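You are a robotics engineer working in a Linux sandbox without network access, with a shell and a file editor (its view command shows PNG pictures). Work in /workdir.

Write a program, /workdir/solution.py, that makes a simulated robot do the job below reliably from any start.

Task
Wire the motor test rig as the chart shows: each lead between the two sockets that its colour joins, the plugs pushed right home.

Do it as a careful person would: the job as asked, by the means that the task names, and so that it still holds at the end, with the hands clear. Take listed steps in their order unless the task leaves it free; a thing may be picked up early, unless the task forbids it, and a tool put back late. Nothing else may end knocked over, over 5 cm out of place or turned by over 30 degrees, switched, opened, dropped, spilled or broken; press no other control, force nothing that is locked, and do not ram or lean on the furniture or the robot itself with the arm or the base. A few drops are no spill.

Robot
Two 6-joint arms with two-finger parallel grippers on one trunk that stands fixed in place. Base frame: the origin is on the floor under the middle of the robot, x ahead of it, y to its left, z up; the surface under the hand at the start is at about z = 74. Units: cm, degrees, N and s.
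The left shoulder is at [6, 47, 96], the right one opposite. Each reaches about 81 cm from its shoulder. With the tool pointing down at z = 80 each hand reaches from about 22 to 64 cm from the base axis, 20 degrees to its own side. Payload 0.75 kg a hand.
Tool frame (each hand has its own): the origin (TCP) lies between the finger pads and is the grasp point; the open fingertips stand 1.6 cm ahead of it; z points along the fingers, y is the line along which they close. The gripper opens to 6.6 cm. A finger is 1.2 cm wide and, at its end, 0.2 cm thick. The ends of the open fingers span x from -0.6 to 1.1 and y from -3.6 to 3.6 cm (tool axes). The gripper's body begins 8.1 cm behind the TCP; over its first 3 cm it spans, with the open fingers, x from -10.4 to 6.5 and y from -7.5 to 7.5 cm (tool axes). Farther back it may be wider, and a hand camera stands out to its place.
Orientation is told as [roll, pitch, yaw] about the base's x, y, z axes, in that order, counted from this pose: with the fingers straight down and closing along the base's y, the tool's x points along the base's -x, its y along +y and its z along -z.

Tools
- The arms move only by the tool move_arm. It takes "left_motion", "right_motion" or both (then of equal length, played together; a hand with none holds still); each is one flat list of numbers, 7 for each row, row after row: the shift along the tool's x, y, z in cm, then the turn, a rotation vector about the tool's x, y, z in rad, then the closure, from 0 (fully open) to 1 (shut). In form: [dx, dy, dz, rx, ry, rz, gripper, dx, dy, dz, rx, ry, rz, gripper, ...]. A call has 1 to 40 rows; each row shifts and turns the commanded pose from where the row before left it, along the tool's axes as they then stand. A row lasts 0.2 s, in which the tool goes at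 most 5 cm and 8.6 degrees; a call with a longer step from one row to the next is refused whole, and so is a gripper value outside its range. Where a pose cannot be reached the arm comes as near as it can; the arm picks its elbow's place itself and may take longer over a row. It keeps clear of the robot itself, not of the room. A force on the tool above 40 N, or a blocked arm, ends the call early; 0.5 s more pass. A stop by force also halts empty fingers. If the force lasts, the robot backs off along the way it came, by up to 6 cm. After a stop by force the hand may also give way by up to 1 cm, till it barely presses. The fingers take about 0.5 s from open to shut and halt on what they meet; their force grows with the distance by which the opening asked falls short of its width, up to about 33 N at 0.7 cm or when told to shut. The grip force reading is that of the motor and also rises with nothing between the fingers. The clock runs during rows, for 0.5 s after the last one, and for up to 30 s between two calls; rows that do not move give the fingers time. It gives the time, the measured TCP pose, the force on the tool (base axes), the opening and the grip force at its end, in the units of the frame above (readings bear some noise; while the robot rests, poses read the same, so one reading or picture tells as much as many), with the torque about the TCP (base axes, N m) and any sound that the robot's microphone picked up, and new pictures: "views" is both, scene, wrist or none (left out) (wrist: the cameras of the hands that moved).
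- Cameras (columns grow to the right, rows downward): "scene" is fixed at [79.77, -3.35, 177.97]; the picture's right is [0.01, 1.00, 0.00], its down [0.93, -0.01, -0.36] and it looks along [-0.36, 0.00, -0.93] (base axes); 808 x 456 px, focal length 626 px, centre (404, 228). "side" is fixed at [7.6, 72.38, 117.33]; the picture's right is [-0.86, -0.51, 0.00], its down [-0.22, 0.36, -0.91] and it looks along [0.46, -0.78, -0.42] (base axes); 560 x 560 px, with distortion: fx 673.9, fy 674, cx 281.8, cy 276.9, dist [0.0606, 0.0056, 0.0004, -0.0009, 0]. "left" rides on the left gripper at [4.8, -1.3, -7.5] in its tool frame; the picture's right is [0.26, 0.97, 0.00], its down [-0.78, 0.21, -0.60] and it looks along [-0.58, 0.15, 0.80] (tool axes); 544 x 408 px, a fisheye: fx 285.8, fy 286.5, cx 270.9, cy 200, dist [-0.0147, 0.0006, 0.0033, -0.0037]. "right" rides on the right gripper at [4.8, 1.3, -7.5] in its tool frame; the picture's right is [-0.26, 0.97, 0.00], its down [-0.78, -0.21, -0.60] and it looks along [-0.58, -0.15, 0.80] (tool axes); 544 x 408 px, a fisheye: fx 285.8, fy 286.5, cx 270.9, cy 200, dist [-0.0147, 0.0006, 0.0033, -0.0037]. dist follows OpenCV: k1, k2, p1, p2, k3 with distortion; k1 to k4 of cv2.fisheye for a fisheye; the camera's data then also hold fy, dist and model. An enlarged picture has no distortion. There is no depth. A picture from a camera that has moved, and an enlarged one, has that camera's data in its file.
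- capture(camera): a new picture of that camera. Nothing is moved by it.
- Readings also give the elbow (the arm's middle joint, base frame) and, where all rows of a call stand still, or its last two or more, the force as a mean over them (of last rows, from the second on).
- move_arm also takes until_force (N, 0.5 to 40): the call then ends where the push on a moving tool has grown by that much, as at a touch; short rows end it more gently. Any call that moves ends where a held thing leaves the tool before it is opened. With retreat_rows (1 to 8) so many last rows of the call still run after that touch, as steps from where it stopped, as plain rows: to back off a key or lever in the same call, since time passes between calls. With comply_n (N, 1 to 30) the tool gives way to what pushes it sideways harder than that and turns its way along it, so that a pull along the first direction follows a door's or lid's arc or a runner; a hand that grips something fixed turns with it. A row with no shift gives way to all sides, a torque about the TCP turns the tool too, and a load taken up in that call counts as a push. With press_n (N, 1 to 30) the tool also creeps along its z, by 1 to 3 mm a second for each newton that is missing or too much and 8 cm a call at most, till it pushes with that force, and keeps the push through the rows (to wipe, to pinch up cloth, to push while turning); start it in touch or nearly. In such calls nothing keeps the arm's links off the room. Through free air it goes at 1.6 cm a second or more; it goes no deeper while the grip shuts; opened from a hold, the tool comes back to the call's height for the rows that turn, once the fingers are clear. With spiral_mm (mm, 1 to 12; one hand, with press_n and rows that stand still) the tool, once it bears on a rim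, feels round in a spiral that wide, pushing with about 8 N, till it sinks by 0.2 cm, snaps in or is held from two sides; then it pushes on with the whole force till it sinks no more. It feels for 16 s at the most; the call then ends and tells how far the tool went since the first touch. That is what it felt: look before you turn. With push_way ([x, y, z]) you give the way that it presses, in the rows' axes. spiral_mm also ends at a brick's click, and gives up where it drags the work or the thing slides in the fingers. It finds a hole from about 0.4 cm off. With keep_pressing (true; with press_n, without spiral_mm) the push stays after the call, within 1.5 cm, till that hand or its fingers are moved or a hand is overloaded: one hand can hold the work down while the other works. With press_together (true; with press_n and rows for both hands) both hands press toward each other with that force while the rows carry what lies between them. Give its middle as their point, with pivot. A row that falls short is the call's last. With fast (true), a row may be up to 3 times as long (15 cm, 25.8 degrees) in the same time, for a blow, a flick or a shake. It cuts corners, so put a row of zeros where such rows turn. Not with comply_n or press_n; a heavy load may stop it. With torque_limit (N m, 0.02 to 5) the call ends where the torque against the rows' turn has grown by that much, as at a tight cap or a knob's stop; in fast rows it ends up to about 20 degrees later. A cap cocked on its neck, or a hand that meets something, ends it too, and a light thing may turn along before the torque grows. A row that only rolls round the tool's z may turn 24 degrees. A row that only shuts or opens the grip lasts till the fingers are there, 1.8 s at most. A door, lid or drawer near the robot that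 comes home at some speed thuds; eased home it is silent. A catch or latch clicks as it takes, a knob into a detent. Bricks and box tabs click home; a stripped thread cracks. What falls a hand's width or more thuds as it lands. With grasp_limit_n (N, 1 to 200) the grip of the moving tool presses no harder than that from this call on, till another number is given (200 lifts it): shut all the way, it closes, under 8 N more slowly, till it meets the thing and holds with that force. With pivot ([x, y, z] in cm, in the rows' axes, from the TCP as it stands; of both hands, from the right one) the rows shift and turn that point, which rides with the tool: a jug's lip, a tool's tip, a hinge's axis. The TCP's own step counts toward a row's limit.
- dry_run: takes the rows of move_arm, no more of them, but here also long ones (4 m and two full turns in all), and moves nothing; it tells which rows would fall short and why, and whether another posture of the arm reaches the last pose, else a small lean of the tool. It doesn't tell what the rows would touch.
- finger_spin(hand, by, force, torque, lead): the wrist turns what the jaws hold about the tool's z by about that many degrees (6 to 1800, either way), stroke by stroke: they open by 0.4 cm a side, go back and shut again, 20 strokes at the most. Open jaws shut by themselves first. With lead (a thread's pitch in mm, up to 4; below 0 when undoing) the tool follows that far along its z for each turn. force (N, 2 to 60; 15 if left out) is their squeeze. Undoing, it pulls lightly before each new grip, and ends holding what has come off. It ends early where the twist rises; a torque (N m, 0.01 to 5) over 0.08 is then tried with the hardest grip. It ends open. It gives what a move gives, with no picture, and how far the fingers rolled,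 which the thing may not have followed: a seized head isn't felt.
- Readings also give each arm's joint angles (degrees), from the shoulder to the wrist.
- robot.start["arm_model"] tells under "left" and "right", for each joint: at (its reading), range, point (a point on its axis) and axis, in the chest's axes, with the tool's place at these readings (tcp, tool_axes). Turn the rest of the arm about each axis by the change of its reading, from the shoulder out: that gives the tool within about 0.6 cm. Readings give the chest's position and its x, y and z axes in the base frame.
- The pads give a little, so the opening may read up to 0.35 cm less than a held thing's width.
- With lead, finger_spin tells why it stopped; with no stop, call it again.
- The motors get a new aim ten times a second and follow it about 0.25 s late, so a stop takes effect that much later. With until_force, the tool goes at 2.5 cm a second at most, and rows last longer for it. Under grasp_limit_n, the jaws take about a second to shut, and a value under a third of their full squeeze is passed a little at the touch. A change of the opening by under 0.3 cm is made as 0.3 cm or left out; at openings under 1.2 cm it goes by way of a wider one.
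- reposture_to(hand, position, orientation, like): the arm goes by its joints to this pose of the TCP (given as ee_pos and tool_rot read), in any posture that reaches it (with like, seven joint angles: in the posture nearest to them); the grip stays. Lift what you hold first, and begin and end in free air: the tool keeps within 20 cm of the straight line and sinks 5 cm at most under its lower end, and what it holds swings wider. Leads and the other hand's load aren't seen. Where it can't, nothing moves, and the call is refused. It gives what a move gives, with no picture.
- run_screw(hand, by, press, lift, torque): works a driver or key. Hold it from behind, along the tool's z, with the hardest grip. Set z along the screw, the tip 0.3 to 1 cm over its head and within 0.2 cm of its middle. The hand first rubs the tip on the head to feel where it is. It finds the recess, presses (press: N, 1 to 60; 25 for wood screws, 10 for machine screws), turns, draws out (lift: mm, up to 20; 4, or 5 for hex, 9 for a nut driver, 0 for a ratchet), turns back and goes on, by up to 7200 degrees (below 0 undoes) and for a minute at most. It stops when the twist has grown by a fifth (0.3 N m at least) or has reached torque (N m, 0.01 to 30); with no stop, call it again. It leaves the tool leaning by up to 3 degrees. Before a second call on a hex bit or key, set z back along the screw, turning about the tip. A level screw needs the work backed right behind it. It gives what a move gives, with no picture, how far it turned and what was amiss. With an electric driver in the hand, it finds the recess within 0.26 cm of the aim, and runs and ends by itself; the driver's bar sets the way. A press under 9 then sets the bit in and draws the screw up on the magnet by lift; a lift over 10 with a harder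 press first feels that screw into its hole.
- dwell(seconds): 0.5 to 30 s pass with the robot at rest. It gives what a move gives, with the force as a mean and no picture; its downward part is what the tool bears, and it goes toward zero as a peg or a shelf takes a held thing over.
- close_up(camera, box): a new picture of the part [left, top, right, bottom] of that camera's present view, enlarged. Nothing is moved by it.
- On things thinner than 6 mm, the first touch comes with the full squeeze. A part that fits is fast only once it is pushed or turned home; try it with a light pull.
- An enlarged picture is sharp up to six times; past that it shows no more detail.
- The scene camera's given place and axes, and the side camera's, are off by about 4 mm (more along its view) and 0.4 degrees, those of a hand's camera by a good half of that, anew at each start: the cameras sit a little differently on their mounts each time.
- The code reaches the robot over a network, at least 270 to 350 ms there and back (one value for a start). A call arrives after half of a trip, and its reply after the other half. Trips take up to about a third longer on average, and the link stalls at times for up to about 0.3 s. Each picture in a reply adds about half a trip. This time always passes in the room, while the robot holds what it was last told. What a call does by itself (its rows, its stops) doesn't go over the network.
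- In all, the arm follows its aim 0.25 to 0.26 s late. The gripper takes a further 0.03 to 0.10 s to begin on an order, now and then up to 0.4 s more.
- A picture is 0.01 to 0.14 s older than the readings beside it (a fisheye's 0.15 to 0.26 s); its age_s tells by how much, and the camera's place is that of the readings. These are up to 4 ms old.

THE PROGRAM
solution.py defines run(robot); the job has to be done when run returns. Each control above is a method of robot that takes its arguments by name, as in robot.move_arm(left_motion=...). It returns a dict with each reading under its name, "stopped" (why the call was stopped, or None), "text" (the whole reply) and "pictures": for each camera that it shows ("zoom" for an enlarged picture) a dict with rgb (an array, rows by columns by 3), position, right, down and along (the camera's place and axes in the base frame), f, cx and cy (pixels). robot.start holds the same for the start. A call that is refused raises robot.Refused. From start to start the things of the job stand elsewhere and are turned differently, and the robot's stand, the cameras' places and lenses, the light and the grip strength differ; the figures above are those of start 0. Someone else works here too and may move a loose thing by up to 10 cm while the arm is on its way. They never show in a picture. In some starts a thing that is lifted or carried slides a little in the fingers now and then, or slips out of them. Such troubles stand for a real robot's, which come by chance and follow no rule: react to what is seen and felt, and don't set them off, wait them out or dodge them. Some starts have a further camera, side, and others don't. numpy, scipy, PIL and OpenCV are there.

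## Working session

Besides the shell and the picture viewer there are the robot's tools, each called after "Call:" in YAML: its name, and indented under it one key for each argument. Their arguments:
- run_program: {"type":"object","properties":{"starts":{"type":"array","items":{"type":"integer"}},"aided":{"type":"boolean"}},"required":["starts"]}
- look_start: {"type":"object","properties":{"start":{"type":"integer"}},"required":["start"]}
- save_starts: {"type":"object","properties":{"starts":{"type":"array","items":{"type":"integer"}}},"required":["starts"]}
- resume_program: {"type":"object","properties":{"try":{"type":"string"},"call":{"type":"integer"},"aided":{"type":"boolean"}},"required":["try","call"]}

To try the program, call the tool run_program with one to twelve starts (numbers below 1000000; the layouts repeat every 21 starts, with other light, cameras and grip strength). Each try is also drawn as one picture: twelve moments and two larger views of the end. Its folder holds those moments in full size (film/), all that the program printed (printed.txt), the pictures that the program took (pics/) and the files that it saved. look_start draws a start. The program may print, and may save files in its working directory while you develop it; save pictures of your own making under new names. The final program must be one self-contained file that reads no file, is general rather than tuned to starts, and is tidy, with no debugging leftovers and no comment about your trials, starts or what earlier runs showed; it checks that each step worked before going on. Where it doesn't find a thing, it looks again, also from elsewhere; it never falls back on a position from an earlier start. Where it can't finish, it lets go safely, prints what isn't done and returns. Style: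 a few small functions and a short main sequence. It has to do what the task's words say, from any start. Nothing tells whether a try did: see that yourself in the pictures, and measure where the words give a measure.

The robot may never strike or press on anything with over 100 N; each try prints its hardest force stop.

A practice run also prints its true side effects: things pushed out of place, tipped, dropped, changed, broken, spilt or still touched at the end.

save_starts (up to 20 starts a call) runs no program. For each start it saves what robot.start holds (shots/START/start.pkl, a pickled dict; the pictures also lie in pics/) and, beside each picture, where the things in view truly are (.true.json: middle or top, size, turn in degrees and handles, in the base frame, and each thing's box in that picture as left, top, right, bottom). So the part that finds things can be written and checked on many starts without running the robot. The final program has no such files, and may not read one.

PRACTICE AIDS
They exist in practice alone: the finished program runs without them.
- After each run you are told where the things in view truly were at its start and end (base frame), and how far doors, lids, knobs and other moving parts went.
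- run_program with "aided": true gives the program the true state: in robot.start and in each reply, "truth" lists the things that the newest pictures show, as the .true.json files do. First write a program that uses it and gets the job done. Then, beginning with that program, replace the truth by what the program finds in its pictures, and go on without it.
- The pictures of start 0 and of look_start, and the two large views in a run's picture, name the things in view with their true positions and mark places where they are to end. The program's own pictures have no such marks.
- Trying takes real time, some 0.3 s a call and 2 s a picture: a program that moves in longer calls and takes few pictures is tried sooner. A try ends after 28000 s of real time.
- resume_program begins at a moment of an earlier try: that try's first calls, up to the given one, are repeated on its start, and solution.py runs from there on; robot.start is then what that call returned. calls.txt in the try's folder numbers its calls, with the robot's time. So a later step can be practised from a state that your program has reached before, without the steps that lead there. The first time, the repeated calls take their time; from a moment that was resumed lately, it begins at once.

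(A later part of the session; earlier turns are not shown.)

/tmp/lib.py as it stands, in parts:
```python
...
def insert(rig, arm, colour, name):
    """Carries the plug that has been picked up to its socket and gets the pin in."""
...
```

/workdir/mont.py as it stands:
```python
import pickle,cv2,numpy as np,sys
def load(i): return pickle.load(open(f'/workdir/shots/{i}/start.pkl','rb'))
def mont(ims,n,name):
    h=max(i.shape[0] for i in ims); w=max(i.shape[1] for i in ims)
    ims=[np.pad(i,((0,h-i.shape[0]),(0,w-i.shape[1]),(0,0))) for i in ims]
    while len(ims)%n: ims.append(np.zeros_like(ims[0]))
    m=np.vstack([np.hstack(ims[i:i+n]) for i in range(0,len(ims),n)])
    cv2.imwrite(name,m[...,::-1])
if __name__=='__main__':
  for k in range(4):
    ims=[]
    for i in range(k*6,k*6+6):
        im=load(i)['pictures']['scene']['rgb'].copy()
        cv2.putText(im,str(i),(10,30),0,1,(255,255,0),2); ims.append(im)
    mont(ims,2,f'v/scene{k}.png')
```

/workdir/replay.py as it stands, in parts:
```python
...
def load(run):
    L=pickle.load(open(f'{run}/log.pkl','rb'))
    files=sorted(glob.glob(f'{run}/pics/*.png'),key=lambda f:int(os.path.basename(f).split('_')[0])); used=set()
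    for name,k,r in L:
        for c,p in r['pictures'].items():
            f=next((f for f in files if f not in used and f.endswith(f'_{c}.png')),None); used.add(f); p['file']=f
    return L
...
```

Call:
run_program:
  starts: [64,67,72,76,78,79,81,82,83,59,63,66]
  aided: true

```text
start 64: the program ran to its end; ended at 68 s after 31 calls; force stops 0; side effects: none; picture: runs/036_start64/film.png
truly, at the start (base frame, cm): red lead middle [61.2, 43.5, 74.2]; red plug middle [51.3, 38.3, 74.6], turned -51.0 degrees; red plug middle [53.9, 35.0, 74.6], turned -51.0 degrees; yellow lead middle [46.6, 29.7, 74.2]; yellow plug middle [35.7, 27.3, 74.6], turned -67.0 degrees; yellow plug middle [37.3, 23.4, 74.6], turned -67.0 degrees; green lead middle [54.7, 14.5, 74.2]; green plug middle [44.5, 19.1, 74.6], turned -104.0 degrees; green plug middle [43.5, 15.1, 74.6], turned -104.0 degrees; blue lead middle [40.0, -17.9, 74.2]; blue plug middle [33.8, -12.0, 74.6], turned -63.0 degrees; blue plug middle [35.7, -15.7, 74.6], turned -63.0 degrees; black lead middle [44.6, -39.8, 74.2]; black plug middle [36.5, -32.1, 74.6], turned -123.0 degrees; black plug middle [34.3, -35.6, 74.6], turned -123.0 degrees
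truly, at the end (base frame, cm): red lead middle [61.2, 43.5, 74.2]; red plug middle [51.3, 38.3, 74.6], turned -51.0 degrees; red plug middle [53.9, 35.0, 74.6], turned -51.0 degrees; yellow lead middle [46.6, 29.7, 74.2]; yellow plug middle [35.7, 27.3, 74.6], turned -67.0 degrees; yellow plug middle [37.3, 23.4, 74.6], turned -67.0 degrees; green lead middle [54.7, 14.5, 74.2]; green plug middle [44.5, 19.1, 74.6], turned -104.0 degrees; green plug middle [43.5, 15.1, 74.6], turned -104.0 degrees; blue lead middle [40.0, -17.9, 74.2]; blue plug middle [33.8, -12.0, 74.6], turned -63.0 degrees; blue plug middle [35.7, -15.7, 74.6], turned -63.0 degrees; black lead middle [44.6, -39.8, 74.2]; black plug middle [36.5, -32.1, 74.6], turned -123.0 degrees; black plug middle [34.3, -35.6, 74.6], turned -123.0 degrees; wiring chart middle [76.6, -6.8, 87.3], turned -87.0 degrees
EXC in
    gaps = min((abs(plan[:, None] - sockets) for plan in plans if .5 < plan.std() / dots.std() < 1),
               key=lambda gaps: gaps.min(1).sum())
ValueError: min() iterable argument is empty

start 67: the program ran to its end; ended at 1573 s after 832 calls; force stops 0; side effects: none; picture: runs/036_start67/film.png
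truly, at the start (base frame, cm): red lead middle [45.7, 15.6, 74.2]; red plug middle [34.7, 17.0, 74.6], turned -90.0 degrees; red plug middle [34.7, 12.8, 74.6], turned -90.0 degrees; yellow lead middle [65.4, 22.9, 74.2]; yellow plug middle [54.4, 20.4, 74.6], turned -66.0 degrees; yellow plug middle [56.1, 16.6, 74.6], turned -66.0 degrees; green lead middle [58.1, 10.8, 74.2]; green plug middle [47.1, 12.9, 74.6], turned -90.0 degrees; green plug middle [47.1, 8.7, 74.6], turned -90.0 degrees; blue lead middle [43.1, -27.4, 74.2]; blue plug middle [34.3, -20.1, 74.6], turned -105.0 degrees; blue plug middle [33.2, -24.1, 74.6], turned -105.0 degrees; black lead middle [70.4, -43.2, 74.2]; black plug middle [59.4, -41.3, 74.6], turned -89.0 degrees; black plug middle [59.5, -45.4, 74.6], turned -89.0 degrees; wiring chart middle [76.8, -1.7, 87.3], turned -90.0 degrees
truly, at the end (base frame, cm): red lead middle [50.6, -0.3, 82.0]; red plug middle [44.6, 0.0, 79.2], turned 46.0 degrees; red plug middle [54.0, 1.8, 79.3], turned -157.0 degrees; yellow lead middle [49.5, -8.1, 80.9]; yellow plug middle [54.0, -15.0, 79.3], turned 84.0 degrees; yellow plug middle [44.6, -4.4, 79.3], turned -110.0 degrees; green lead middle [49.0, -15.3, 86.1]; green plug middle [44.6, -12.6, 79.3], turned -130.0 degrees; green plug middle [54.0, -7.4, 79.3], turned -123.0 degrees; blue lead middle [51.1, -22.4, 79.8]; blue plug middle [54.0, -19.2, 79.3], turned -31.0 degrees; blue plug middle [44.6, -16.6, 79.3], turned -66.0 degrees; black lead middle [57.6, -11.9, 83.4]; black plug middle [54.0, -22.8, 79.3], turned -32.0 degrees; black plug middle [54.0, -2.2, 79.2], turned 78.0 degrees
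All five leads are plugged in as the chart shows.

start 72: the program ran to its end; ended at 1547 s after 851 calls; force stops 0; side effects: none; picture: runs/036_start72/film.png
truly, at the start (base frame, cm): red lead middle [60.7, 28.1, 74.2]; red plug middle [49.7, 30.4, 74.6], turned -91.0 degrees; red plug middle [49.6, 26.3, 74.6], turned -91.0 degrees; yellow lead middle [53.9, 15.6, 74.2]; yellow plug middle [42.7, 16.5, 74.6], turned -84.0 degrees; yellow plug middle [43.2, 12.3, 74.6], turned -84.0 degrees; green lead middle [58.8, 7.9, 74.2]; green plug middle [47.6, 8.4, 74.6], turned -82.0 degrees; green plug middle [48.2, 4.2, 74.6], turned -82.0 degrees; blue lead middle [62.4, -36.4, 74.3]; blue plug middle [53.9, -32.9, 74.6], turned -90.0 degrees; blue plug middle [53.9, -37.1, 74.6], turned -90.0 degrees; black lead middle [53.3, -48.7, 74.2]; black plug middle [42.3, -46.7, 74.6], turned -90.0 degrees; black plug middle [42.3, -50.9, 74.6], turned -90.0 degrees
truly, at the end (base frame, cm): red lead middle [52.6, -0.6, 80.4]; red plug middle [44.6, -5.0, 79.2], turned -155.0 degrees; red plug middle [54.0, -3.2, 79.3], turned -110.0 degrees; yellow lead middle [53.4, -12.9, 81.6]; yellow plug middle [54.0, -20.0, 79.3], turned -154.0 degrees; yellow plug middle [44.6, -9.4, 79.3], turned -120.0 degrees; green lead middle [51.4, -10.1, 83.4]; green plug middle [44.6, -17.6, 79.3], turned -155.0 degrees; green plug middle [54.0, -12.4, 79.3], turned -124.0 degrees; blue lead middle [51.6, -26.9, 82.1]; blue plug middle [54.0, -24.2, 79.3], turned -32.0 degrees; blue plug middle [44.6, -21.6, 79.3], turned -120.0 degrees; black lead middle [57.4, -17.1, 84.3]; black plug middle [54.0, -27.8, 79.3], turned -31.0 degrees; black plug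 middle [54.0, -7.2, 79.3], turned 87.0 degrees
All five leads are plugged in as the chart shows.

start 76: the program ran to its end; ended at 1969 s after 1041 calls; force stops 0; side effects: none; picture: runs/036_start76/film.png
truly, at the start (base frame, cm): red lead middle [58.1, 39.8, 74.2]; red plug middle [48.2, 34.6, 74.6], turned -52.0 degrees; red plug middle [50.8, 31.3, 74.6], turned -52.0 degrees; yellow lead middle [42.6, 19.8, 74.2]; yellow plug middle [32.0, 16.1, 74.6], turned -60.0 degrees; yellow plug middle [34.1, 12.5, 74.6], turned -60.0 degrees; green lead middle [54.0, 24.4, 74.3]; green plug middle [43.5, 20.4, 74.6], turned -59.0 degrees; green plug middle [45.7, 16.8, 74.6], turned -59.0 degrees; blue lead middle [39.7, -19.7, 74.2]; blue plug middle [30.5, -16.1, 74.6], turned -51.0 degrees; blue plug middle [33.2, -19.4, 74.6], turned -51.0 degrees; black lead middle [55.1, -42.4, 74.2]; black plug middle [47.2, -34.5, 74.6], turned -124.0 degrees; black plug middle [44.8, -38.0, 74.6], turned -124.0 degrees
truly, at the end (base frame, cm): red lead middle [50.8, 6.2, 81.8]; red plug middle [44.6, 5.0, 79.3], turned 92.0 degrees; red plug middle [54.0, 6.8, 79.3], turned -167.0 degrees; yellow lead middle [48.6, -4.2, 80.8]; yellow plug middle [54.0, -10.0, 79.3], turned -107.0 degrees; yellow plug middle [44.6, 0.6, 79.3], turned -99.0 degrees; green lead middle [52.7, -2.2, 86.1]; green plug middle [54.0, -2.4, 79.3], turned 25.0 degrees; green plug middle [44.6, -7.6, 79.3], turned -76.0 degrees; blue lead middle [50.6, -17.0, 80.4]; blue plug middle [44.6, -11.6, 79.3], turned -95.0 degrees; blue plug middle [54.0, -14.2, 79.3], turned -89.0 degrees; black lead middle [57.2, -7.4, 84.0]; black plug middle [54.0, -17.8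, 79.3], turned -30.0 degrees; black plug middle [54.0, 2.8, 79.3], turned -31.0 degrees
All five leads are plugged in as the chart shows.

start 78: the program ran to its end; ended at 1937 s after 1031 calls; force stops 0; side effects: none; picture: runs/036_start78/film.png
truly, at the start (base frame, cm): red lead middle [51.6, 27.0, 74.2]; red plug middle [42.2, 33.1, 74.6], turned -112.0 degrees; red plug middle [40.6, 29.2, 74.6], turned -112.0 degrees; yellow lead middle [48.0, 9.6, 74.2]; yellow plug middle [38.5, 15.6, 74.6], turned -112.0 degrees; yellow plug middle [36.9, 11.7, 74.6], turned -112.0 degrees; green lead middle [45.2, 7.6, 74.5]; green plug middle [35.4, 6.3, 74.6], turned -93.0 degrees; green plug middle [35.2, 2.1, 74.6], turned -93.0 degrees; blue lead middle [47.0, -27.0, 75.0]; blue plug middle [36.1, -28.0, 74.6], turned -69.0 degrees; blue plug middle [37.7, -31.9, 74.6], turned -69.0 degrees; black lead middle [58.1, -33.9, 74.2]; black plug middle [47.0, -32.0, 74.6], turned -89.0 degrees; black plug middle [47.1, -36.2, 74.6], turned -89.0 degrees
truly, at the end (base frame, cm): red lead middle [50.0, -1.3, 88.9]; red plug middle [44.6, 0.0, 79.3], turned 170.0 degrees; red plug middle [54.0, 1.8, 79.3], turned -168.0 degrees; yellow lead middle [52.7, -7.2, 80.6]; yellow plug middle [54.0, -15.0, 79.3], turned -99.0 degrees; yellow plug middle [44.6, -4.4, 79.3], turned -176.0 degrees; green lead middle [44.7, -6.6, 82.6]; green plug middle [44.6, -12.6, 79.3], turned -64.0 degrees; green plug middle [54.0, -7.4, 79.3], turned 10.0 degrees; blue lead middle [52.8, -21.6, 81.2]; blue plug middle [54.0, -19.2, 79.3], turned -42.0 degrees; blue plug middle [44.6, -16.6, 79.3], turned -65.0 degrees; black lead middle [53.8, -14.2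, 81.1]; black plug middle [54.0, -22.8, 79.3], turned -37.0 degrees; black plug middle [54.0, -2.2, 79.3], turned 123.0 degrees
All five leads are plugged in as the chart shows.

start 79: the program ran to its end; ended at 1802 s after 952 calls; force stops 1, the hardest at 40 N; side effects: none; picture: runs/036_start79/film.png
truly, at the start (base frame, cm): red lead middle [46.7, 17.1, 74.2]; red plug middle [36.0, 20.5, 74.6], turned -97.0 degrees; red plug middle [35.5, 16.3, 74.6], turned -97.0 degrees; yellow lead middle [58.2, 15.9, 74.3]; yellow plug middle [48.6, 21.5, 74.6], turned -110.0 degrees; yellow plug middle [47.0, 17.7, 74.6], turned -107.0 degrees; green lead middle [44.1, 5.3, 76.7]; green plug middle [34.9, 1.2, 74.6], turned -61.0 degrees; green plug middle [37.0, -2.4, 74.6], turned -61.0 degrees; blue lead middle [41.9, -25.8, 74.2]; blue plug middle [35.1, -17.7, 74.6], turned -87.0 degrees; blue plug middle [35.3, -21.9, 74.6], turned -87.0 degrees; black lead middle [65.1, -38.6, 74.2]; black plug middle [54.0, -36.5, 74.6], turned -87.0 degrees; black plug middle [54.2, -40.7, 74.6], turned -87.0 degrees
truly, at the end (base frame, cm): red lead middle [50.9, 0.9, 81.8]; red plug middle [44.6, 0.0, 79.3], turned 95.0 degrees; red plug middle [54.0, 1.8, 79.3], turned -156.0 degrees; yellow lead middle [49.2, -7.4, 83.1]; yellow plug middle [54.0, -15.0, 79.4], turned -50.0 degrees; yellow plug middle [44.6, -4.4, 79.3], turned -109.0 degrees; green lead middle [47.7, -7.0, 81.7]; green plug middle [44.6, -12.6, 79.2], turned -154.0 degrees; green plug middle [54.0, -7.4, 79.3], turned 147.0 degrees; blue lead middle [50.3, -20.4, 81.9]; blue plug middle [44.6, -16.6, 79.3], turned -150.0 degrees; blue plug middle [54.0, -19.2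, 79.3], turned -31.0 degrees; black lead middle [57.2, -11.6, 82.9]; black plug middle [54.0, -22.8, 79.3], turned -28.0 degrees; black plug middle [54.0, -2.2, 79.3], turned 90.0 degrees
All five leads are plugged in as the chart shows.

start 81: the program ran to its end; ended at 1360 s after 736 calls; force stops 0; side effects: none; picture: runs/036_start81/film.png
truly, at the start (base frame, cm): red lead middle [44.6, 25.4, 74.2]; red plug middle [35.8, 31.2, 74.6], turned -125.0 degrees; red plug middle [33.4, 27.7, 74.6], turned -125.0 degrees; yellow lead middle [57.9, 14.6, 74.2]; yellow plug middle [49.0, 21.5, 74.6], turned -117.0 degrees; yellow plug middle [47.1, 17.7, 74.6], turned -117.0 degrees; green lead middle [43.8, 8.2, 74.2]; green plug middle [32.8, 10.6, 74.6], turned -91.0 degrees; green plug middle [32.7, 6.4, 74.6], turned -91.0 degrees; blue lead middle [41.0, -25.5, 74.2]; blue plug middle [32.8, -17.5, 74.6], turned -103.0 degrees; blue plug middle [31.9, -21.6, 74.6], turned -103.0 degrees; black lead middle [51.6, -38.4, 74.2]; black plug middle [42.8, -31.4, 74.6], turned -118.0 degrees; black plug middle [40.9, -35.1, 74.6], turned -118.0 degrees
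truly, at the end (base frame, cm): red lead middle [50.0, 0.0, 82.0]; red plug middle [44.6, 0.0, 79.3], turned 93.0 degrees; red plug middle [54.0, 1.8, 79.3], turned -160.0 degrees; yellow lead middle [53.3, -7.2, 81.4]; yellow plug middle [54.0, -15.0, 79.3], turned -140.0 degrees; yellow plug middle [44.6, -4.4, 79.3], turned -109.0 degrees; green lead middle [49.2, -4.8, 83.6]; green plug middle [44.6, -12.6, 79.4], turned -173.0 degrees; green plug middle [54.0, -7.4, 79.3], turned -107.0 degrees; blue lead middle [49.7, -22.8, 79.9]; blue plug middle [54.0, -19.2, 79.3], turned -34.0 degrees; blue plug middle [44.6, -16.6, 79.3], turned -63.0 degrees; black lead middle [53.6, -13.8, 80.9]; black plug middle [54.0, -22.8, 79.3], turned -31.0 degrees; black plug middle [54.0, -2.2, 79.3], turned 79.0 degrees
All five leads are plugged in as the chart shows.

start 82: the program ran to its end; ended at 1454 s after 795 calls; force stops 0; side effects: none; picture: runs/036_start82/film.png
truly, at the start (base frame, cm): red lead middle [50.9, 30.5, 74.2]; red plug middle [41.8, 35.8, 74.6], turned -122.0 degrees; red plug middle [39.5, 32.2, 74.6], turned -122.0 degrees; yellow lead middle [66.4, 24.6, 74.2]; yellow plug middle [56.8, 26.9, 74.6], turned -91.0 degrees; yellow plug middle [56.7, 22.7, 74.6], turned -91.0 degrees; green lead middle [47.1, 12.2, 74.2]; green plug middle [37.9, 16.3, 74.6], turned -123.0 degrees; green plug middle [35.6, 12.8, 74.6], turned -123.0 degrees; blue lead middle [41.5, -23.9, 74.2]; blue plug middle [33.1, -16.4, 74.6], turned -123.0 degrees; blue plug middle [30.9, -20.0, 74.6], turned -120.0 degrees; black lead middle [43.6, -31.7, 74.2]; black plug middle [33.1, -28.2, 74.6], turned -100.0 degrees; black plug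 middle [32.3, -32.3, 74.6], turned -93.0 degrees
truly, at the end (base frame, cm): red lead middle [50.2, 4.8, 81.8]; red plug middle [44.6, 5.0, 79.3], turned 37.0 degrees; red plug middle [54.0, 6.8, 79.3], turned -169.0 degrees; yellow lead middle [46.5, -7.0, 80.0]; yellow plug middle [54.0, -10.0, 79.3], turned -91.0 degrees; yellow plug middle [44.6, 0.6, 79.3], turned -99.0 degrees; green lead middle [47.3, -2.3, 83.5]; green plug middle [54.0, -2.4, 79.3], turned -77.0 degrees; green plug middle [44.6, -7.6, 79.3], turned -30.0 degrees; blue lead middle [51.8, -17.5, 80.6]; blue plug middle [54.0, -14.2, 79.3], turned -91.0 degrees; blue plug middle [44.6, -11.6, 79.3], turned -54.0 degrees; black lead middle [53.6, -9.1, 81.3]; black plug middle [54.0, -17.8, 79.3], turned -31.0 degrees; black plug middle [54.0, 2.8, 79.3], turned 69.0 degrees
All five leads are plugged in as the chart shows.

start 83: the program ran to its end; ended at 1640 s after 867 calls; force stops 0; side effects: none; picture: runs/036_start83/film.png
truly, at the start (base frame, cm): red lead middle [68.6, 37.5, 74.2]; red plug middle [57.4, 38.4, 74.6], turned -84.0 degrees; red plug middle [57.9, 34.3, 74.6], turned -84.0 degrees; yellow lead middle [47.7, 25.4, 74.2]; yellow plug middle [36.9, 22.5, 74.6], turned -64.0 degrees; yellow plug middle [38.7, 18.7, 74.6], turned -64.0 degrees; green lead middle [44.3, 11.0, 74.6]; green plug middle [37.0, 8.6, 74.6], turned -106.0 degrees; green plug middle [35.8, 4.6, 74.6], turned -106.0 degrees; blue lead middle [61.9, -27.3, 74.3]; blue plug middle [57.4, -25.6, 74.6], turned -52.0 degrees; blue plug middle [59.8, -28.9, 74.6], turned -54.0 degrees; black lead middle [48.6, -27.2, 74.2]; black plug middle [37.4, -27.7, 74.6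], turned -77.0 degrees; black plug middle [38.3, -31.8, 74.6], turned -77.0 degrees
truly, at the end (base frame, cm): red lead middle [51.1, 6.4, 81.9]; red plug middle [44.6, 5.0, 79.3], turned 94.0 degrees; red plug middle [54.0, 6.8, 79.3], turned -167.0 degrees; yellow lead middle [47.9, -3.1, 80.5]; yellow plug middle [54.0, -10.0, 79.3], turned -152.0 degrees; yellow plug middle [44.6, 0.6, 79.3], turned -99.0 degrees; green lead middle [49.8, -5.3, 88.0]; green plug middle [54.0, -2.4, 79.3], turned -67.0 degrees; green plug middle [44.6, -7.6, 79.3], turned -17.0 degrees; blue lead middle [48.7, -14.9, 80.7]; blue plug middle [54.0, -14.2, 79.3], turned -88.0 degrees; blue plug middle [44.6, -11.6, 79.3], turned -107.0 degrees; black lead middle [52.9, -9.4, 81.1]; black plug middle [54.0, -17.8, 79.3], turned -32.0 degrees; black plug middle [54.0, 2.8, 79.3], turned 65.0 degrees
All five leads are plugged in as the chart shows.

start 59: the program ran to its end; ended at 1406 s after 789 calls; force stops 0; side effects: none; picture: runs/036_start59/film.png
truly, at the start (base frame, cm): red lead middle [46.6, 26.4, 74.2]; red plug middle [35.5, 24.4, 74.6], turned -69.0 degrees; red plug middle [37.0, 20.5, 74.6], turned -69.0 degrees; yellow lead middle [61.5, 29.6, 74.3]; yellow plug middle [50.4, 28.2, 74.6], turned -72.0 degrees; yellow plug middle [51.7, 24.2, 74.6], turned -72.0 degrees; green lead middle [56.8, 19.6, 74.2]; green plug middle [45.6, 19.8, 74.6], turned -80.0 degrees; green plug middle [46.3, 15.7, 74.6], turned -80.0 degrees; blue lead middle [44.1, -22.9, 74.2]; blue plug middle [33.8, -18.0, 74.6], turned -98.0 degrees; blue plug middle [33.2, -22.2, 74.6], turned -98.0 degrees; black lead middle [54.4, -31.9, 74.2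]; black plug middle [43.2, -31.9, 74.6], turned -79.0 degrees; black plug middle [44.0, -36.0, 74.6], turned -79.0 degrees
truly, at the end (base frame, cm): red lead middle [50.4, 5.4, 81.9]; red plug middle [44.6, 5.0, 79.3], turned 36.0 degrees; red plug middle [54.0, 6.8, 79.3], turned -167.0 degrees; yellow lead middle [46.5, -3.2, 81.0]; yellow plug middle [54.0, -10.0, 79.3], turned 115.0 degrees; yellow plug middle [44.6, 0.6, 79.3], turned -97.0 degrees; green lead middle [51.3, -4.7, 82.5]; green plug middle [44.6, -7.6, 79.3], turned 103.0 degrees; green plug middle [54.0, -2.4, 79.3], turned -113.0 degrees; blue lead middle [51.9, -15.9, 80.5]; blue plug middle [54.0, -14.2, 79.3], turned -20.0 degrees; blue plug middle [44.6, -11.6, 79.3], turned 33.0 degrees; black lead middle [57.5, -7.1, 84.3]; black plug middle [54.0, -17.8, 79.3], turned -30.0 degrees; black plug middle [54.0, 2.8, 79.3], turned 69.0 degrees
All five leads are plugged in as the chart shows.

start 63: the program ran to its end; ended at 1403 s after 786 calls; force stops 1, the hardest at 40 N; side effects: none; picture: runs/036_start63/film.png
truly, at the start (base frame, cm): red lead middle [46.6, 34.0, 74.2]; red plug middle [35.5, 32.4, 74.6], turned -71.0 degrees; red plug middle [36.9, 28.4, 74.6], turned -71.0 degrees; yellow lead middle [51.6, 23.9, 74.2]; yellow plug middle [40.3, 23.7, 74.6], turned -78.0 degrees; yellow plug middle [41.2, 19.5, 74.6], turned -78.0 degrees; green lead middle [50.5, 15.7, 74.2]; green plug middle [40.0, 11.9, 74.6], turned -59.0 degrees; green plug middle [42.2, 8.3, 74.6], turned -59.0 degrees; blue lead middle [43.0, -27.3, 74.2]; blue plug middle [31.6, -27.7, 74.6], turned -55.0 degrees; blue plug middle [33.9, -31.1, 74.6], turned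 -55.0 degrees; black lead middle [68.2, -35.3, 74.2]; black plug middle [57.9, -39.7, 74.6], turned -56.0 degrees; black plug middle [60.2, -43.2, 74.6], turned -56.0 degrees
truly, at the end (base frame, cm): red lead middle [53.2, 3.7, 80.9]; red plug middle [44.6, 0.0, 79.3], turned 170.0 degrees; red plug middle [54.0, 1.8, 79.3], turned -158.0 degrees; yellow lead middle [47.4, -7.7, 80.5]; yellow plug middle [54.0, -15.0, 79.3], turned -152.0 degrees; yellow plug middle [44.6, -4.4, 79.3], turned -167.0 degrees; green lead middle [50.7, -4.8, 82.2]; green plug middle [44.6, -12.6, 79.3], turned -175.0 degrees; green plug middle [54.0, -7.4, 79.3], turned -75.0 degrees; blue lead middle [50.8, -15.9, 81.7]; blue plug middle [44.6, -16.6, 79.3], turned -179.0 degrees; blue plug middle [54.0, -19.2, 79.3], turned -27.0 degrees; black lead middle [57.5, -11.9, 83.3]; black plug middle [54.0, -22.8, 79.3], turned -38.0 degrees; black plug middle [54.0, -2.2, 79.3], turned 79.0 degrees
All five leads are plugged in as the chart shows.

start 66: the program ran to its end; ended at 1514 s after 831 calls; force stops 0; side effects: none; picture: runs/036_start66/film.png
truly, at the start (base frame, cm): red lead middle [61.9, 30.9, 74.2]; red plug middle [52.1, 35.9, 74.6], turned -111.0 degrees; red plug middle [50.5, 32.0, 74.6], turned -104.0 degrees; yellow lead middle [45.7, 22.4, 74.2]; yellow plug middle [35.1, 17.9, 74.6], turned -56.0 degrees; yellow plug middle [37.7, 14.7, 74.6], turned -56.0 degrees; green lead middle [54.1, 24.1, 74.3]; green plug middle [43.2, 22.2, 74.6], turned -67.0 degrees; green plug middle [44.5, 18.0, 74.6], turned -68.0 degrees; blue lead middle [61.4, -27.0, 74.2]; blue plug middle [52.5, -24.9, 74.6], turned -77.0 degrees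; blue plug middle [53.4, -29.0, 74.6], turned -77.0 degrees; black lead middle [56.5, -46.5, 74.2]; black plug middle [48.6, -38.6, 74.6], turned -124.0 degrees; black plug middle [46.2, -42.1, 74.6], turned -124.0 degrees
truly, at the end (base frame, cm): red lead middle [50.8, 5.1, 81.9]; red plug middle [44.6, 5.0, 79.3], turned 92.0 degrees; red plug middle [54.0, 6.8, 79.3], turned -168.0 degrees; yellow lead middle [48.4, -3.3, 81.4]; yellow plug middle [54.0, -10.0, 79.3], turned -152.0 degrees; yellow plug middle [44.6, 0.6, 79.3], turned -99.0 degrees; green lead middle [48.4, -2.8, 81.9]; green plug middle [54.0, -2.4, 79.3], turned 87.0 degrees; green plug middle [44.6, -7.6, 79.3], turned 62.0 degrees; blue lead middle [49.2, -16.6, 84.9]; blue plug middle [54.0, -14.2, 79.3], turned -30.0 degrees; blue plug middle [44.6, -11.6, 79.3], turned -109.0 degrees; black lead middle [57.5, -6.7, 83.0]; black plug middle [54.0, -17.8, 79.3], turned -29.0 degrees; black plug middle [54.0, 2.8, 79.3], turned 78.0 degrees
All five leads are plugged in as the chart shows.
```

```bash
cd /workdir; cat runs/036_start64/notes.txt | cut -c1-250; ls runs/036_start64/pics | tail -5; grep -n "gap METER_A\|DONE METER A" runs/036_start79/notes.txt | cut -c1-250; grep -n "gap SPEED_LOW\|DONE SPEED LOW" runs/036_start81/notes.txt | cut -c1-250; python3 sm.py 036_start79 036_start81 | cut -c1-200
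```

```text
[14] left 5
[25] right 5
[25] 0.51903665 0.24 [49.69 -4.71 78.15] [ 1.08 -0.34  0.17 -1.34  0.84 -1.37] [ 0.   -0.   -0.    0.08 -0.21 -0.15] [-1.15  0.31 -0.75  4.68 -0.74 -2.4 ] [ 0.    0.    0.    0.02 -0.02 -0.45]
t recent call last):
  File "solution.py", line 1417, in run
    try: _run(_robot)
         ~~~~^^^^^^^^
  File "solution.py", line 1365, in run
    wire(rig, retried(read_chart, rig))
              ~~~~~~~^^^^^^^^^^^^^^^^^
  File "solution.py", line 1327, in retried
    return step(*arguments)
  File "solution.py", line 951, in read_chart
    wiring = wiring_in(arm.look_at(apply(rig.T, (24, across, 7)), -20 * arm.sign, 62, 38, (100, 0, 444, 240)), rig)
  File "solution.py", line 607, in wiring_in
    gaps = min((abs(plan[:, None] - sockets) for plan in plans if .5 < plan.std() / dots.std() < 1),
               key=lambda gaps: gaps.min(1).sum())
ValueError: min() iterable argument is empty

036_zoom.png
037_zoom.json
037_zoom.png
040_zoom.json
040_zoom.png
71:[198] gap METER_A yellow 0.52 0.37 [ 53.51 -15.74  78.18] [-0.01  0.09 -0.01] [-0.33 -0.06  0.  ] -0.02 T[54.0, -15.0, 79.3]/1
72:[198] DONE METER A T[54.0, -15.0, 79.3]/1
250:[605] gap SPEED_LOW green 0.61 0.45 [ 44.42 -12.84  78.19] [-0.03  0.04  0.03] [ 0.11 -0.01  0.  ] 0.02 T[44.6, -12.6, 79.4]/1
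251:[605] DONE SPEED LOW T[44.6, -12.6, 79.4]/1
036_start79
   105 ok  SWITCH OUT   c0 i42Lt.v-!R----(79.2)
   198 ok  METER A      c0 i118Ll i142Rt.v--R-!(79.3)
   273 ok  MOTOR +      c0 i211Rt.v--T--R----(79.2)
   332 ok  SPEED WIPER  c0 i286Rd.v--R--!(79.3)
   404 ok  MOTOR -      c2.28 i345Rt.v--R----(79.3)
   475 ok  SUPPLY -     c0 i417Rt.v--R-!(79.3)
   747 ok  METER COM    c0.4B c1.2 i500Rt.v--T--T--<552 nohole> c1.61 i566Rl#<576 the arm was blocked; t># c0 i593Rl i627Rd.v--<662 nohole># c0.0B c1.84 i690Rt?v--R--!(79.3)
   815 ok  SPEED LOW    c0 i760Rt.v--R--!(79.2)
   875 ok  SUPPLY +     c0 i828Ld.v--R-!(79.3)
   945 ok  SWITCH IN    c0 i888Lt.v-!R----(79.3)
036_start81
   103 ok  SWITCH OUT   c0 i42Lt.v--R-!(79.3)
   192 ok  METER A      c0 i116Ll i138Rt.v--R-!(79.3)
   260 ok  MOTOR +      c0 i205Rt.v-!R----#(79.3)
   329 ok  SPEED WIPER  c0 i273Rt.v--R----(79.2)
   392 ok  MOTOR -      c2.21 i342Rd.v--R---(79.3)
   462 ok  SUPPLY -     c0 i405Rt.v--R-!(79.3)
   530 ok  METER COM    c1.4 i475Rt.v--R-!(79.3)
   605 ok  SPEED LOW    c0 i543Lt.v--R----(79.4)
   659 ok  SUPPLY +     c0 i618Ld.v--R-!(79.3)
   729 ok  SWITCH IN    c0 i672Lt.v-!R----(79.3)
```

View /workdir/runs/036_start64/pics/040_zoom.png

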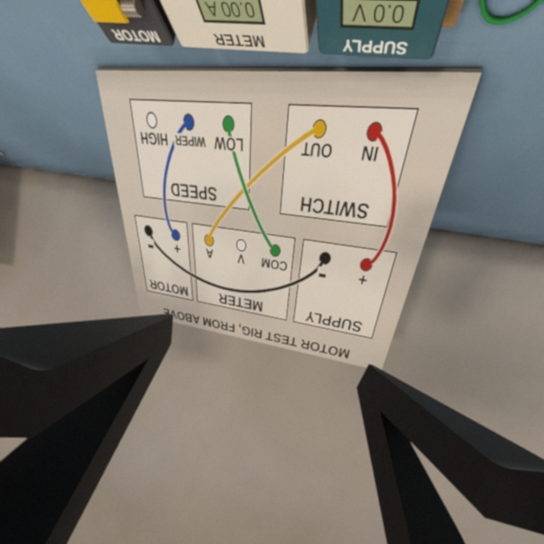

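```bash
cd /workdir && sed -n 236,252p runs/036_start81/notes.txt | cut -c1-220; cat trk.py; cat wayp.py; ls runs/036_start81 runs/036_start81/film; ls *.py | tr '\n' ' '
```

```text
[571] settle 1 [0.06 0.15 0.  ] [-0.06 -0.21 -0.25]
[573] held 0.73 1.04 [ 0.3  -0.04 -0.08] [-0.88 -2.97  0.53] T[44.5, -13.6, 80.8]/2
[573] way 0.88 [0.52 0.83 0.  ] [ 0.19 -0.04 -0.04] T[44.5, -13.6, 80.8]/2
[581] settle 5 [ 0.03  0.   -0.1 ] [ 1.09  0.54 -0.16]
[582] spiral [ 0.08 -0.1  -1.05] [ 0.5 -3.5  3.7] T[44.7, -12.7, 79.8]/3
[583]   bear 14 [ 44.46 -12.88  77.14] [-2.1  3.1  9.1] False T[44.7, -12.7, 79.8]/3
[584]   bear 20 [ 44.46 -12.85  77.15] [-0.5  2.1 16.2] False T[44.7, -12.7, 79.8]/3
[591] settle 4 [ 0.03 -0.01  0.27] [-1.12 -0.35  0.19]
[592] regrasp 0 1.04 [-0.03  0.04 -1.17] T[44.6, -12.7, 79.9]/1
[593]   bear 14 [ 44.4  -12.79  76.98] [ 2.1 -3.5  6.4] False T[44.5, -12.6, 79.9]/1
[594]   bear 21 [ 44.37 -12.72  76.82] [ 2.8 -4.7 15.6] False T[44.5, -12.6, 79.7]/2
[595]   bear 26 [ 44.36 -12.69  76.77] [ 2.1 -0.9 21.5] False T[44.5, -12.6, 79.7]/2
[596]   bear 29 [ 44.34 -12.67  76.6 ] [ 4.6 -3.9 25. ] False T[44.5, -12.6, 79.5]/2
[604] settle 5 [-0.04 -0.04  0.17] [-1.49 -0.66  0.18]
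[605] gap SPEED_LOW green 0.61 0.45 [ 44.42 -12.84  78.19] [-0.03  0.04  0.03] [ 0.11 -0.01  0.  ] 0.02 T[44.6, -12.6, 79.4]/1
[605] DONE SPEED LOW T[44.6, -12.6, 79.4]/1
[612] cord SUPPLY + 0 0
from st import *
L=load('runs/'+sys.argv[1]); col=sys.argv[2]
for i in range(int(sys.argv[3]),int(sys.argv[4])+1):
    n,k,r=L[i]
    if n!='move_arm': print(i,n); continue
    side='left' if 'left_motion' in k else 'right'
    rig=state(L,i); arm=rig.arms[side=='right']
    t=truth(L,i,col)
    print(i,m.apply(arm.tool,m.PINCH),'w%.2f'%arm.width,np.round(arm.force),'P' if 'press_n' in k else ' ',*[f"{x['centre']}/{x.get('yaw',x.get('turn'))}/{x['tilt']}" for x in t])
from st import *
ims=[]
for spec in sys.argv[2:]:
    run,c=spec.split(':'); L=load('runs/'+run); k=max(j for j in range(int(c)+1) if L[j][0]=='close_up')
    im=cv2.resize(cv2.imread(L[k][2]['pictures']['zoom']['file'])[...,::-1],(400,400),interpolation=cv2.INTER_AREA); cv2.putText(im,f'{run[9:]}:{k}',(3,15),0,.5,(255,0,255),2); ims.append(im)
mont(ims,int(sys.argv[1]),'v/m.png')
runs/036_start81:
calls.txt
film
film.png
log.pkl
notes.txt
pics
printed.txt
solution.py

runs/036_start81/film:
00_0s.png
01_48s.png
02_84s.png
03_140s.png
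04_204s.png
05_321s.png
06_446s.png
07_663s.png
08_776s.png
09_962s.png
10_1125s.png
11_1360s.png
chk.py col.py devlib.py devwrap.py e10.py e8.py e9.py ed.py fr.py fric.py geo.py hist.py ins.py jseq.py kin.py lands.py m.py mk_held.py mk_tilt.py mk_tilt2.py mont.py nthere.py pics.py play.py replay.py resume.py sm.py snaps.py solution.py sounds.py st.py stats.py stiff.py stiff2.py t_chart.py t_cord.py t_cord2.py t_fake.py t_fit.py t_gap0.py t_gap1.py t_gap2.py t_h2.py t_h3.py t_h4.py t_half.py t_held.py t_home.py t_map.py t_merit.py t_next.py t_nm.py t_order.py t_order2.py t_plan.py t_pr.py t_push.py t_rank.py t_seat.py t_sock.py t_spots.py t_stand.py t_tilt.py t_tl1.py t_tl2.py t_tl3.py t_tl4.py t_tl5.py t_tl6.py t_tmp.py t_tmp2.py t_touch.py tl.py trk.py vis.py wayp.py x_half.py x_trap.py 
```

```bash
cd /workdir && cat st.py; cat t_chart.py; python3 wayp.py 3 036_start81:605 036_start79:198 036_start81:530; python3 trk.py 036_start81 green 594 612 | cut -c1-200
```

```text
from replay import *
from mont import mont
m=lib()
class Dummy: start={}
def state(L,i):
    r,A=pickle.loads(L[i][2]['_state']); arms=[m.Arm.__new__(m.Arm) for a in A]
    j=max(k for k in range(i+1) if 'left_ee_pos' in L[k][2])
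    for arm,a in zip(arms,A): arm.__dict__.update(a); arm.take_in(L[j][2])
    rig=m.Rig(r['T'],arms); rig.__dict__.update(r); return rig
def view(L,i):
    rig=state(L,i); arm=rig.arms[L[i][1]['camera']=='right']
    class R:
        def close_up(s,**k): return fill(L[i][2])
    arm.robot=R(); return rig,arm,arm.look((0,0,1,1))
def draw(v,Ts,col=((255,255,255),(0,255,255))):
    im=v.rgb.copy()
    for T,c in zip(Ts,col):
        p,n=m.outline(v,T,[m.BODY,m.PIN,m.TAIL])
        for q in v.pixels(m.apply(T,p)): cv2.circle(im,tuple(np.int32(q*8)),4,c,-1,shift=3)
    return im
def truth(L,i,col): return [t for t in L[i][2].get('truth',[]) if t['name']==col+' plug']
def overlooks(L): return [i for i in range(3,len(L)) if all(L[j][0]=='close_up' for j in range(i-3,i+1)) and L[i][1]['camera']=='right' and L[i][1]['box']==[252,0,467,120]]
def scene_at(L,i):
    rig=state(L,i); rig.__dict__.setdefault('mishaps',[]); it=iter(range(i-3,i+1))
    class R:
        def close_up(s,**k): return fill(L[next(it)][2])
    for a in rig.arms: a.robot=R(); a.park=lambda:None
    return rig,m.overlook(rig)
from st import *
import glob
m.dbg=lambda *a:print(*[np.round(x,2) if not isinstance(x,str) else x for x in a],end=' ')
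for run in sorted(glob.glob('runs/02[789]*')):
    L=load(run); i=next(i for i,(n,k,r) in enumerate(L) if n=='close_up' and k['box']==[100,0,444,240])
    rig,arm,v=view(L,i); w=m.wiring_in(v,rig); print(run[5:],w and sorted(w['black']+w['red']+w['blue']+w['green']+w['yellow'])==sorted(set(m.SOCKETS)-{'METER V','SPEED HIGH'}))
594 [ 44.39 -12.78  79.97] w1.04 [ 3. -5. 16.]   [44.5, -12.6, 79.7]/-174.0/2 [54.0, -7.4, 79.3]/-107.0/0
595 [ 44.39 -12.75  79.92] w1.04 [ 2. -1. 22.]   [44.5, -12.6, 79.7]/-174.0/2 [54.0, -7.4, 79.3]/-107.0/0
596 [ 44.38 -12.73  79.75] w1.04 [ 5. -4. 25.]   [44.5, -12.6, 79.5]/-173.0/2 [54.0, -7.4, 79.3]/-107.0/0
597 [ 44.36 -12.8   79.61] w1.04 [-2.  4. 10.]   [44.5, -12.6, 79.4]/-174.0/2 [54.0, -7.4, 79.3]/-107.0/0
598 [ 44.36 -12.8   79.6 ] w1.04 [ 1. -1.  4.]   [44.5, -12.6, 79.4]/-173.0/2 [54.0, -7.4, 79.3]/-107.0/0
599 [ 44.02 -12.96  79.56] w2.24 [-2.  4.  2.]   [44.6, -12.6, 79.4]/-173.0/1 [54.0, -7.4, 79.3]/-107.0/0
600 [ 44.1  -12.86  79.24] w2.24 [ 4. -9. -3.]   [44.6, -12.6, 79.4]/-173.0/1 [54.0, -7.4, 79.3]/-107.0/0
601 [ 44.16 -12.73  79.11] w2.24 [ 4. -8. -6.]   [44.6, -12.6, 79.4]/-173.0/1 [54.0, -7.4, 79.3]/-107.0/0
602 [ 44.3  -12.55  79.19] w2.24 [ 1. -2. -6.]   [44.6, -12.6, 79.4]/-173.0/1 [54.0, -7.4, 79.3]/-107.0/0
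603 [ 44.4  -12.71  79.77] w2.24 [ 1. -2. -6.]   [44.6, -12.6, 79.4]/-173.0/1 [54.0, -7.4, 79.3]/-107.0/0
604 [ 44.47 -12.8   80.07] w2.24 [ 0. -2. -5.]   [44.6, -12.6, 79.4]/-173.0/1 [54.0, -7.4, 79.3]/-107.0/0
605 close_up
606 [ 44.54 -12.88  80.31] w2.52 [ 0. -2. -5.]   [44.6, -12.6, 79.4]/-173.0/1 [54.0, -7.4, 79.3]/-107.0/0
607 [ 41.96 -10.6   84.07] w2.52 [  5. -12.  -4.]   [44.6, -12.6, 79.4]/-173.0/1 [54.0, -7.4, 79.3]/-107.0/0
608 [ 34.15  26.23 116.29] w6.60 [ 5. -3.  3.]   [44.6, -12.6, 79.4]/-173.0/1 [54.0, -7.4, 79.3]/-107.0/0
609 close_up
610 close_up
611 close_up
612 close_up
```

View /workdir/v/m.png

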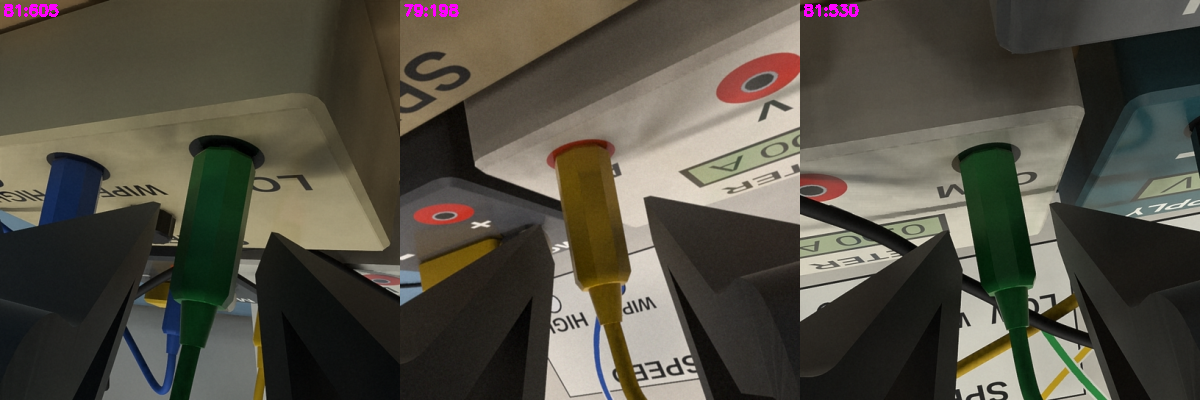

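```bash
cd /workdir && cat > t_push2.py <<'EOF'
import re,glob,collections
cnt=collections.Counter(); seqs=[]
for f in sorted(glob.glob('runs/03[356]_*/notes.txt')):
    cur=None
    for l in open(f):
        if 'regrasp' in l:
            cur=[f[5:-10]+l.split()[0]]; seqs.append(cur)
        elif ' bear ' in l and cur is not None:
            m=re.search(r'bear (-?\d+) \[(.*?)\] \[(.*?)\] (\w+) T\[(.*?)\]',l)
            if m: cur.append((int(m[1]),float(m[3].split()[2]),m[4]=='True',float(m[5].split(',')[2])))
        elif ' gap ' in l and cur is not None:
            m=re.search(r'T\[(.*?)\]',l); cur.append(m and float(m[1].split(',')[2])); cur=None
        elif 'MOVE' in l: cur=None
for s in seqs:
    b=[x for x in s[1:] if isinstance(x,tuple)]
    for x in b: cnt[x[3]]+=1
    if any(79.35<x[3]<79.65 for x in b): print(s[0],*[f"{x[0]}:{x[1]:.0f}{'!' if x[2] else ''}>{x[3]}" for x in b],'=',s[-1] if not isinstance(s[-1],tuple) else '')
print(sorted(cnt.items()),len(seqs))
# force at which plug went home
c=collections.Counter()
for s in seqs:
    b=[x for x in s[1:] if isinstance(x,tuple)]
    k=next((x[0] for x in b if x[3]<79.35),None); c[k,any(x[2] for x in b)]+=1
print(sorted(c.items(),key=str))
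EOF
python3 t_push2.py; python3 - <<'EOF'
import sys; sys.path.insert(0,'/workdir')
import os; os.chdir('/workdir')
from st import *
L=load('runs/036_start79'); prev=None
for i,(n,k,r) in enumerate(L):
    t=[t for t in r.get('truth',[]) if t['name']=='yellow plug' and abs(t['centre'][1]+15)<.5 and abs(t['centre'][0]-54)<.5]
    if t and i>190 and (t[0]['centre'][2],t[0]['tilt'])!=prev: prev=(t[0]['centre'][2],t[0]['tilt']); print(i,prev,end='; ')
EOF
```

```text
033_start13[237] 14:6>79.5 21:14!>79.3 = 79.3
033_start13[309] 14:13>79.7 21:15>79.5 26:23>79.5 29:25>79.5 = 79.5
033_start13[323] 14:4>79.5 21:15!>79.4 = 79.6
033_start13[335] 14:8>79.6 21:17>79.5 26:22>79.4 29:24>79.4 31:29>79.4 = 79.5
033_start13[426] 14:11>79.6 21:18>79.4 26:25>79.4 29:27>79.4 = 79.6
033_start13[439] 14:8>79.6 21:18>79.4 26:23!>79.4 = 79.6
033_start13[453] 14:6>79.6 21:17>79.5 26:24>79.4 29:30>79.4 31:29>79.4 33:31>79.4 = 79.5
033_start13[469] -10:-6>79.6 -16:-9>79.9 -21:-5>84.2 = 
033_start15[151] 14:4>79.4 21:18>79.3 26:24>79.2 29:29>79.2 = 79.2
033_start16[84] 14:10>79.8 21:17>79.6 26:20!>79.3 = 79.3
033_start37[299] 14:5>79.9 21:16>79.7 26:21>79.4 = 79.4
033_start37[312] 14:3>79.4 21:15!>79.3 = 79.3
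033_start43[227] 14:10>79.4 21:16!>79.3 = 79.3
033_start57[320] 14:8>79.9 21:14>79.6 26:23!>79.3 = 79.3
033_start58[146] 14:6>79.8 21:10>79.4 26:20!>79.3 = 79.3
035_start42[87] 14:10>79.8 21:14!>79.4 = 79.3
035_start42[547] 14:5>79.5 21:17!>79.3 = 79.3
035_start44[263] 14:4>79.8 21:17>79.6 26:21!>79.3 = 79.3
035_start44[395] 14:5>79.8 21:17>79.6 26:21!>79.3 = 79.3
035_start44[462] 14:11>79.8 21:18>79.4 26:22!>79.3 = 79.3
035_start44[787] 14:5>79.9 21:15>79.6 26:16!>79.3 = 79.3
035_start45[252] 14:7>79.4 21:17>79.2 26:20>79.2 = 79.3
035_start45[446] 14:5>79.4 21:14>79.3 26:18>79.3 = 79.3
035_start45[757] 14:2>79.9 21:14>79.7 26:18>79.4 29:30!>79.3 = 79.3
035_start48[367] 14:6>79.4 21:17!>79.2 = 79.2
035_start49[390] 14:3>79.8 21:15>79.6 26:22!>79.3 = 79.3
035_start49[466] 14:5>79.8 21:14>79.5 26:25!>79.3 = 79.3
035_start50[298] 14:12>79.7 21:17>79.6 26:22!>79.3 = 79.3
035_start52[393] 14:4>79.4 21:19>79.3 26:22>79.2 29:23>79.3 = 79.3
035_start53[184] 14:8>79.4 21:16!>79.3 = 79.3
035_start53[336] 14:5>79.4 21:16>79.2 26:20>79.2 29:19>79.3 = 79.3
035_start53[433] 14:10>79.8 21:17>79.5 26:21>79.4 29:28!>79.4 = 79.5
035_start53[450] 14:6>79.6 21:13>79.5 26:26>79.4 29:28>79.4 31:28>79.4 33:26>79.4 = 79.5
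035_start53[466] 14:6>79.5 21:17>79.3 26:22>79.2 29:29>79.2 31:28>79.2 33:28>79.2 = 79.3
035_start54[184] 14:9>79.7 21:12!>79.4 = 79.3
035_start54[653] 14:4>79.9 21:13>79.7 26:20>79.5 = 79.3
035_start56[187] 14:5>79.5 21:17!>79.3 = 79.3
035_start59[247] 14:8>79.8 21:15>79.6 26:21!>79.3 = 79.3
036_start59[636] 14:5>79.9 21:15>79.8 26:21>79.7 29:21>79.4 = 79.3
036_start66[231] 14:10>79.5 21:16!>79.3 = 79.3
036_start66[302] 14:8>79.4 21:16!>79.3 = 79.3
036_start67[426] 14:6>79.9 21:15>79.7 26:18>79.4 29:25!>79.3 = 79.3
036_start67[606] 14:3>79.9 21:12>79.5 26:21!>79.3 = 79.3
036_start67[683] 14:4>79.9 21:15>79.6 26:22!>79.3 = 79.3
036_start72[378] 14:7>79.4 21:16>79.2 26:24>79.2 29:21>79.2 = 79.3
036_start76[323] 14:5>79.8 21:17>79.6 26:20!>79.2 = 79.3
036_start76[804] 14:5>79.9 21:16>79.6 26:20!>79.3 = 79.3
036_start76[1023] 14:13>79.8 21:15>79.6 26:22!>79.3 = 79.3
036_start78[511] 14:5>79.8 21:17>79.6 26:20!>79.3 = 79.3
036_start78[745] 14:7>79.4 21:16>79.3 26:20>79.3 29:27>79.3 = 79.3
036_start79[189] 14:10>79.8 21:12!>79.4 = 79.3
036_start79[461] 14:11>79.5 21:16!>79.3 = 79.3
036_start79[737] 14:10>79.8 21:14>79.5 26:23!>79.3 = 79.3
036_start81[381] 14:5>79.8 21:15>79.7 26:17>79.4 = 79.3
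036_start81[592] 14:6>79.9 21:16>79.7 26:22>79.7 29:25>79.5 = 79.4
036_start83[704] 14:10>79.7 21:15>79.6 26:24!>79.3 = 79.3
[(79.2, 241), (79.3, 351), (79.4, 41), (79.5, 19), (79.6, 20), (79.7, 104), (79.8, 79), (79.9, 22), (80.2, 1), (84.2, 1), (84.3, 1)] 289
[((14, False), 103), ((14, True), 3), ((21, False), 8), ((21, True), 102), ((26, True), 46), ((29, True), 5), ((None, False), 16), ((None, True), 6)]
191 (79.4, 2); 192 (79.3, 2); 193 (79.3, 1); 290 (79.3, 0); 576 (79.3, 5); 578 (79.3, 4); 579 (79.3, 9); 580 (79.3, 8); 581 (79.3, 7); 582 (79.4, 0); 665 (79.4, 1); 722 (79.4, 0); 750 (79.4, 1); 771 (79.4, 0); 
```

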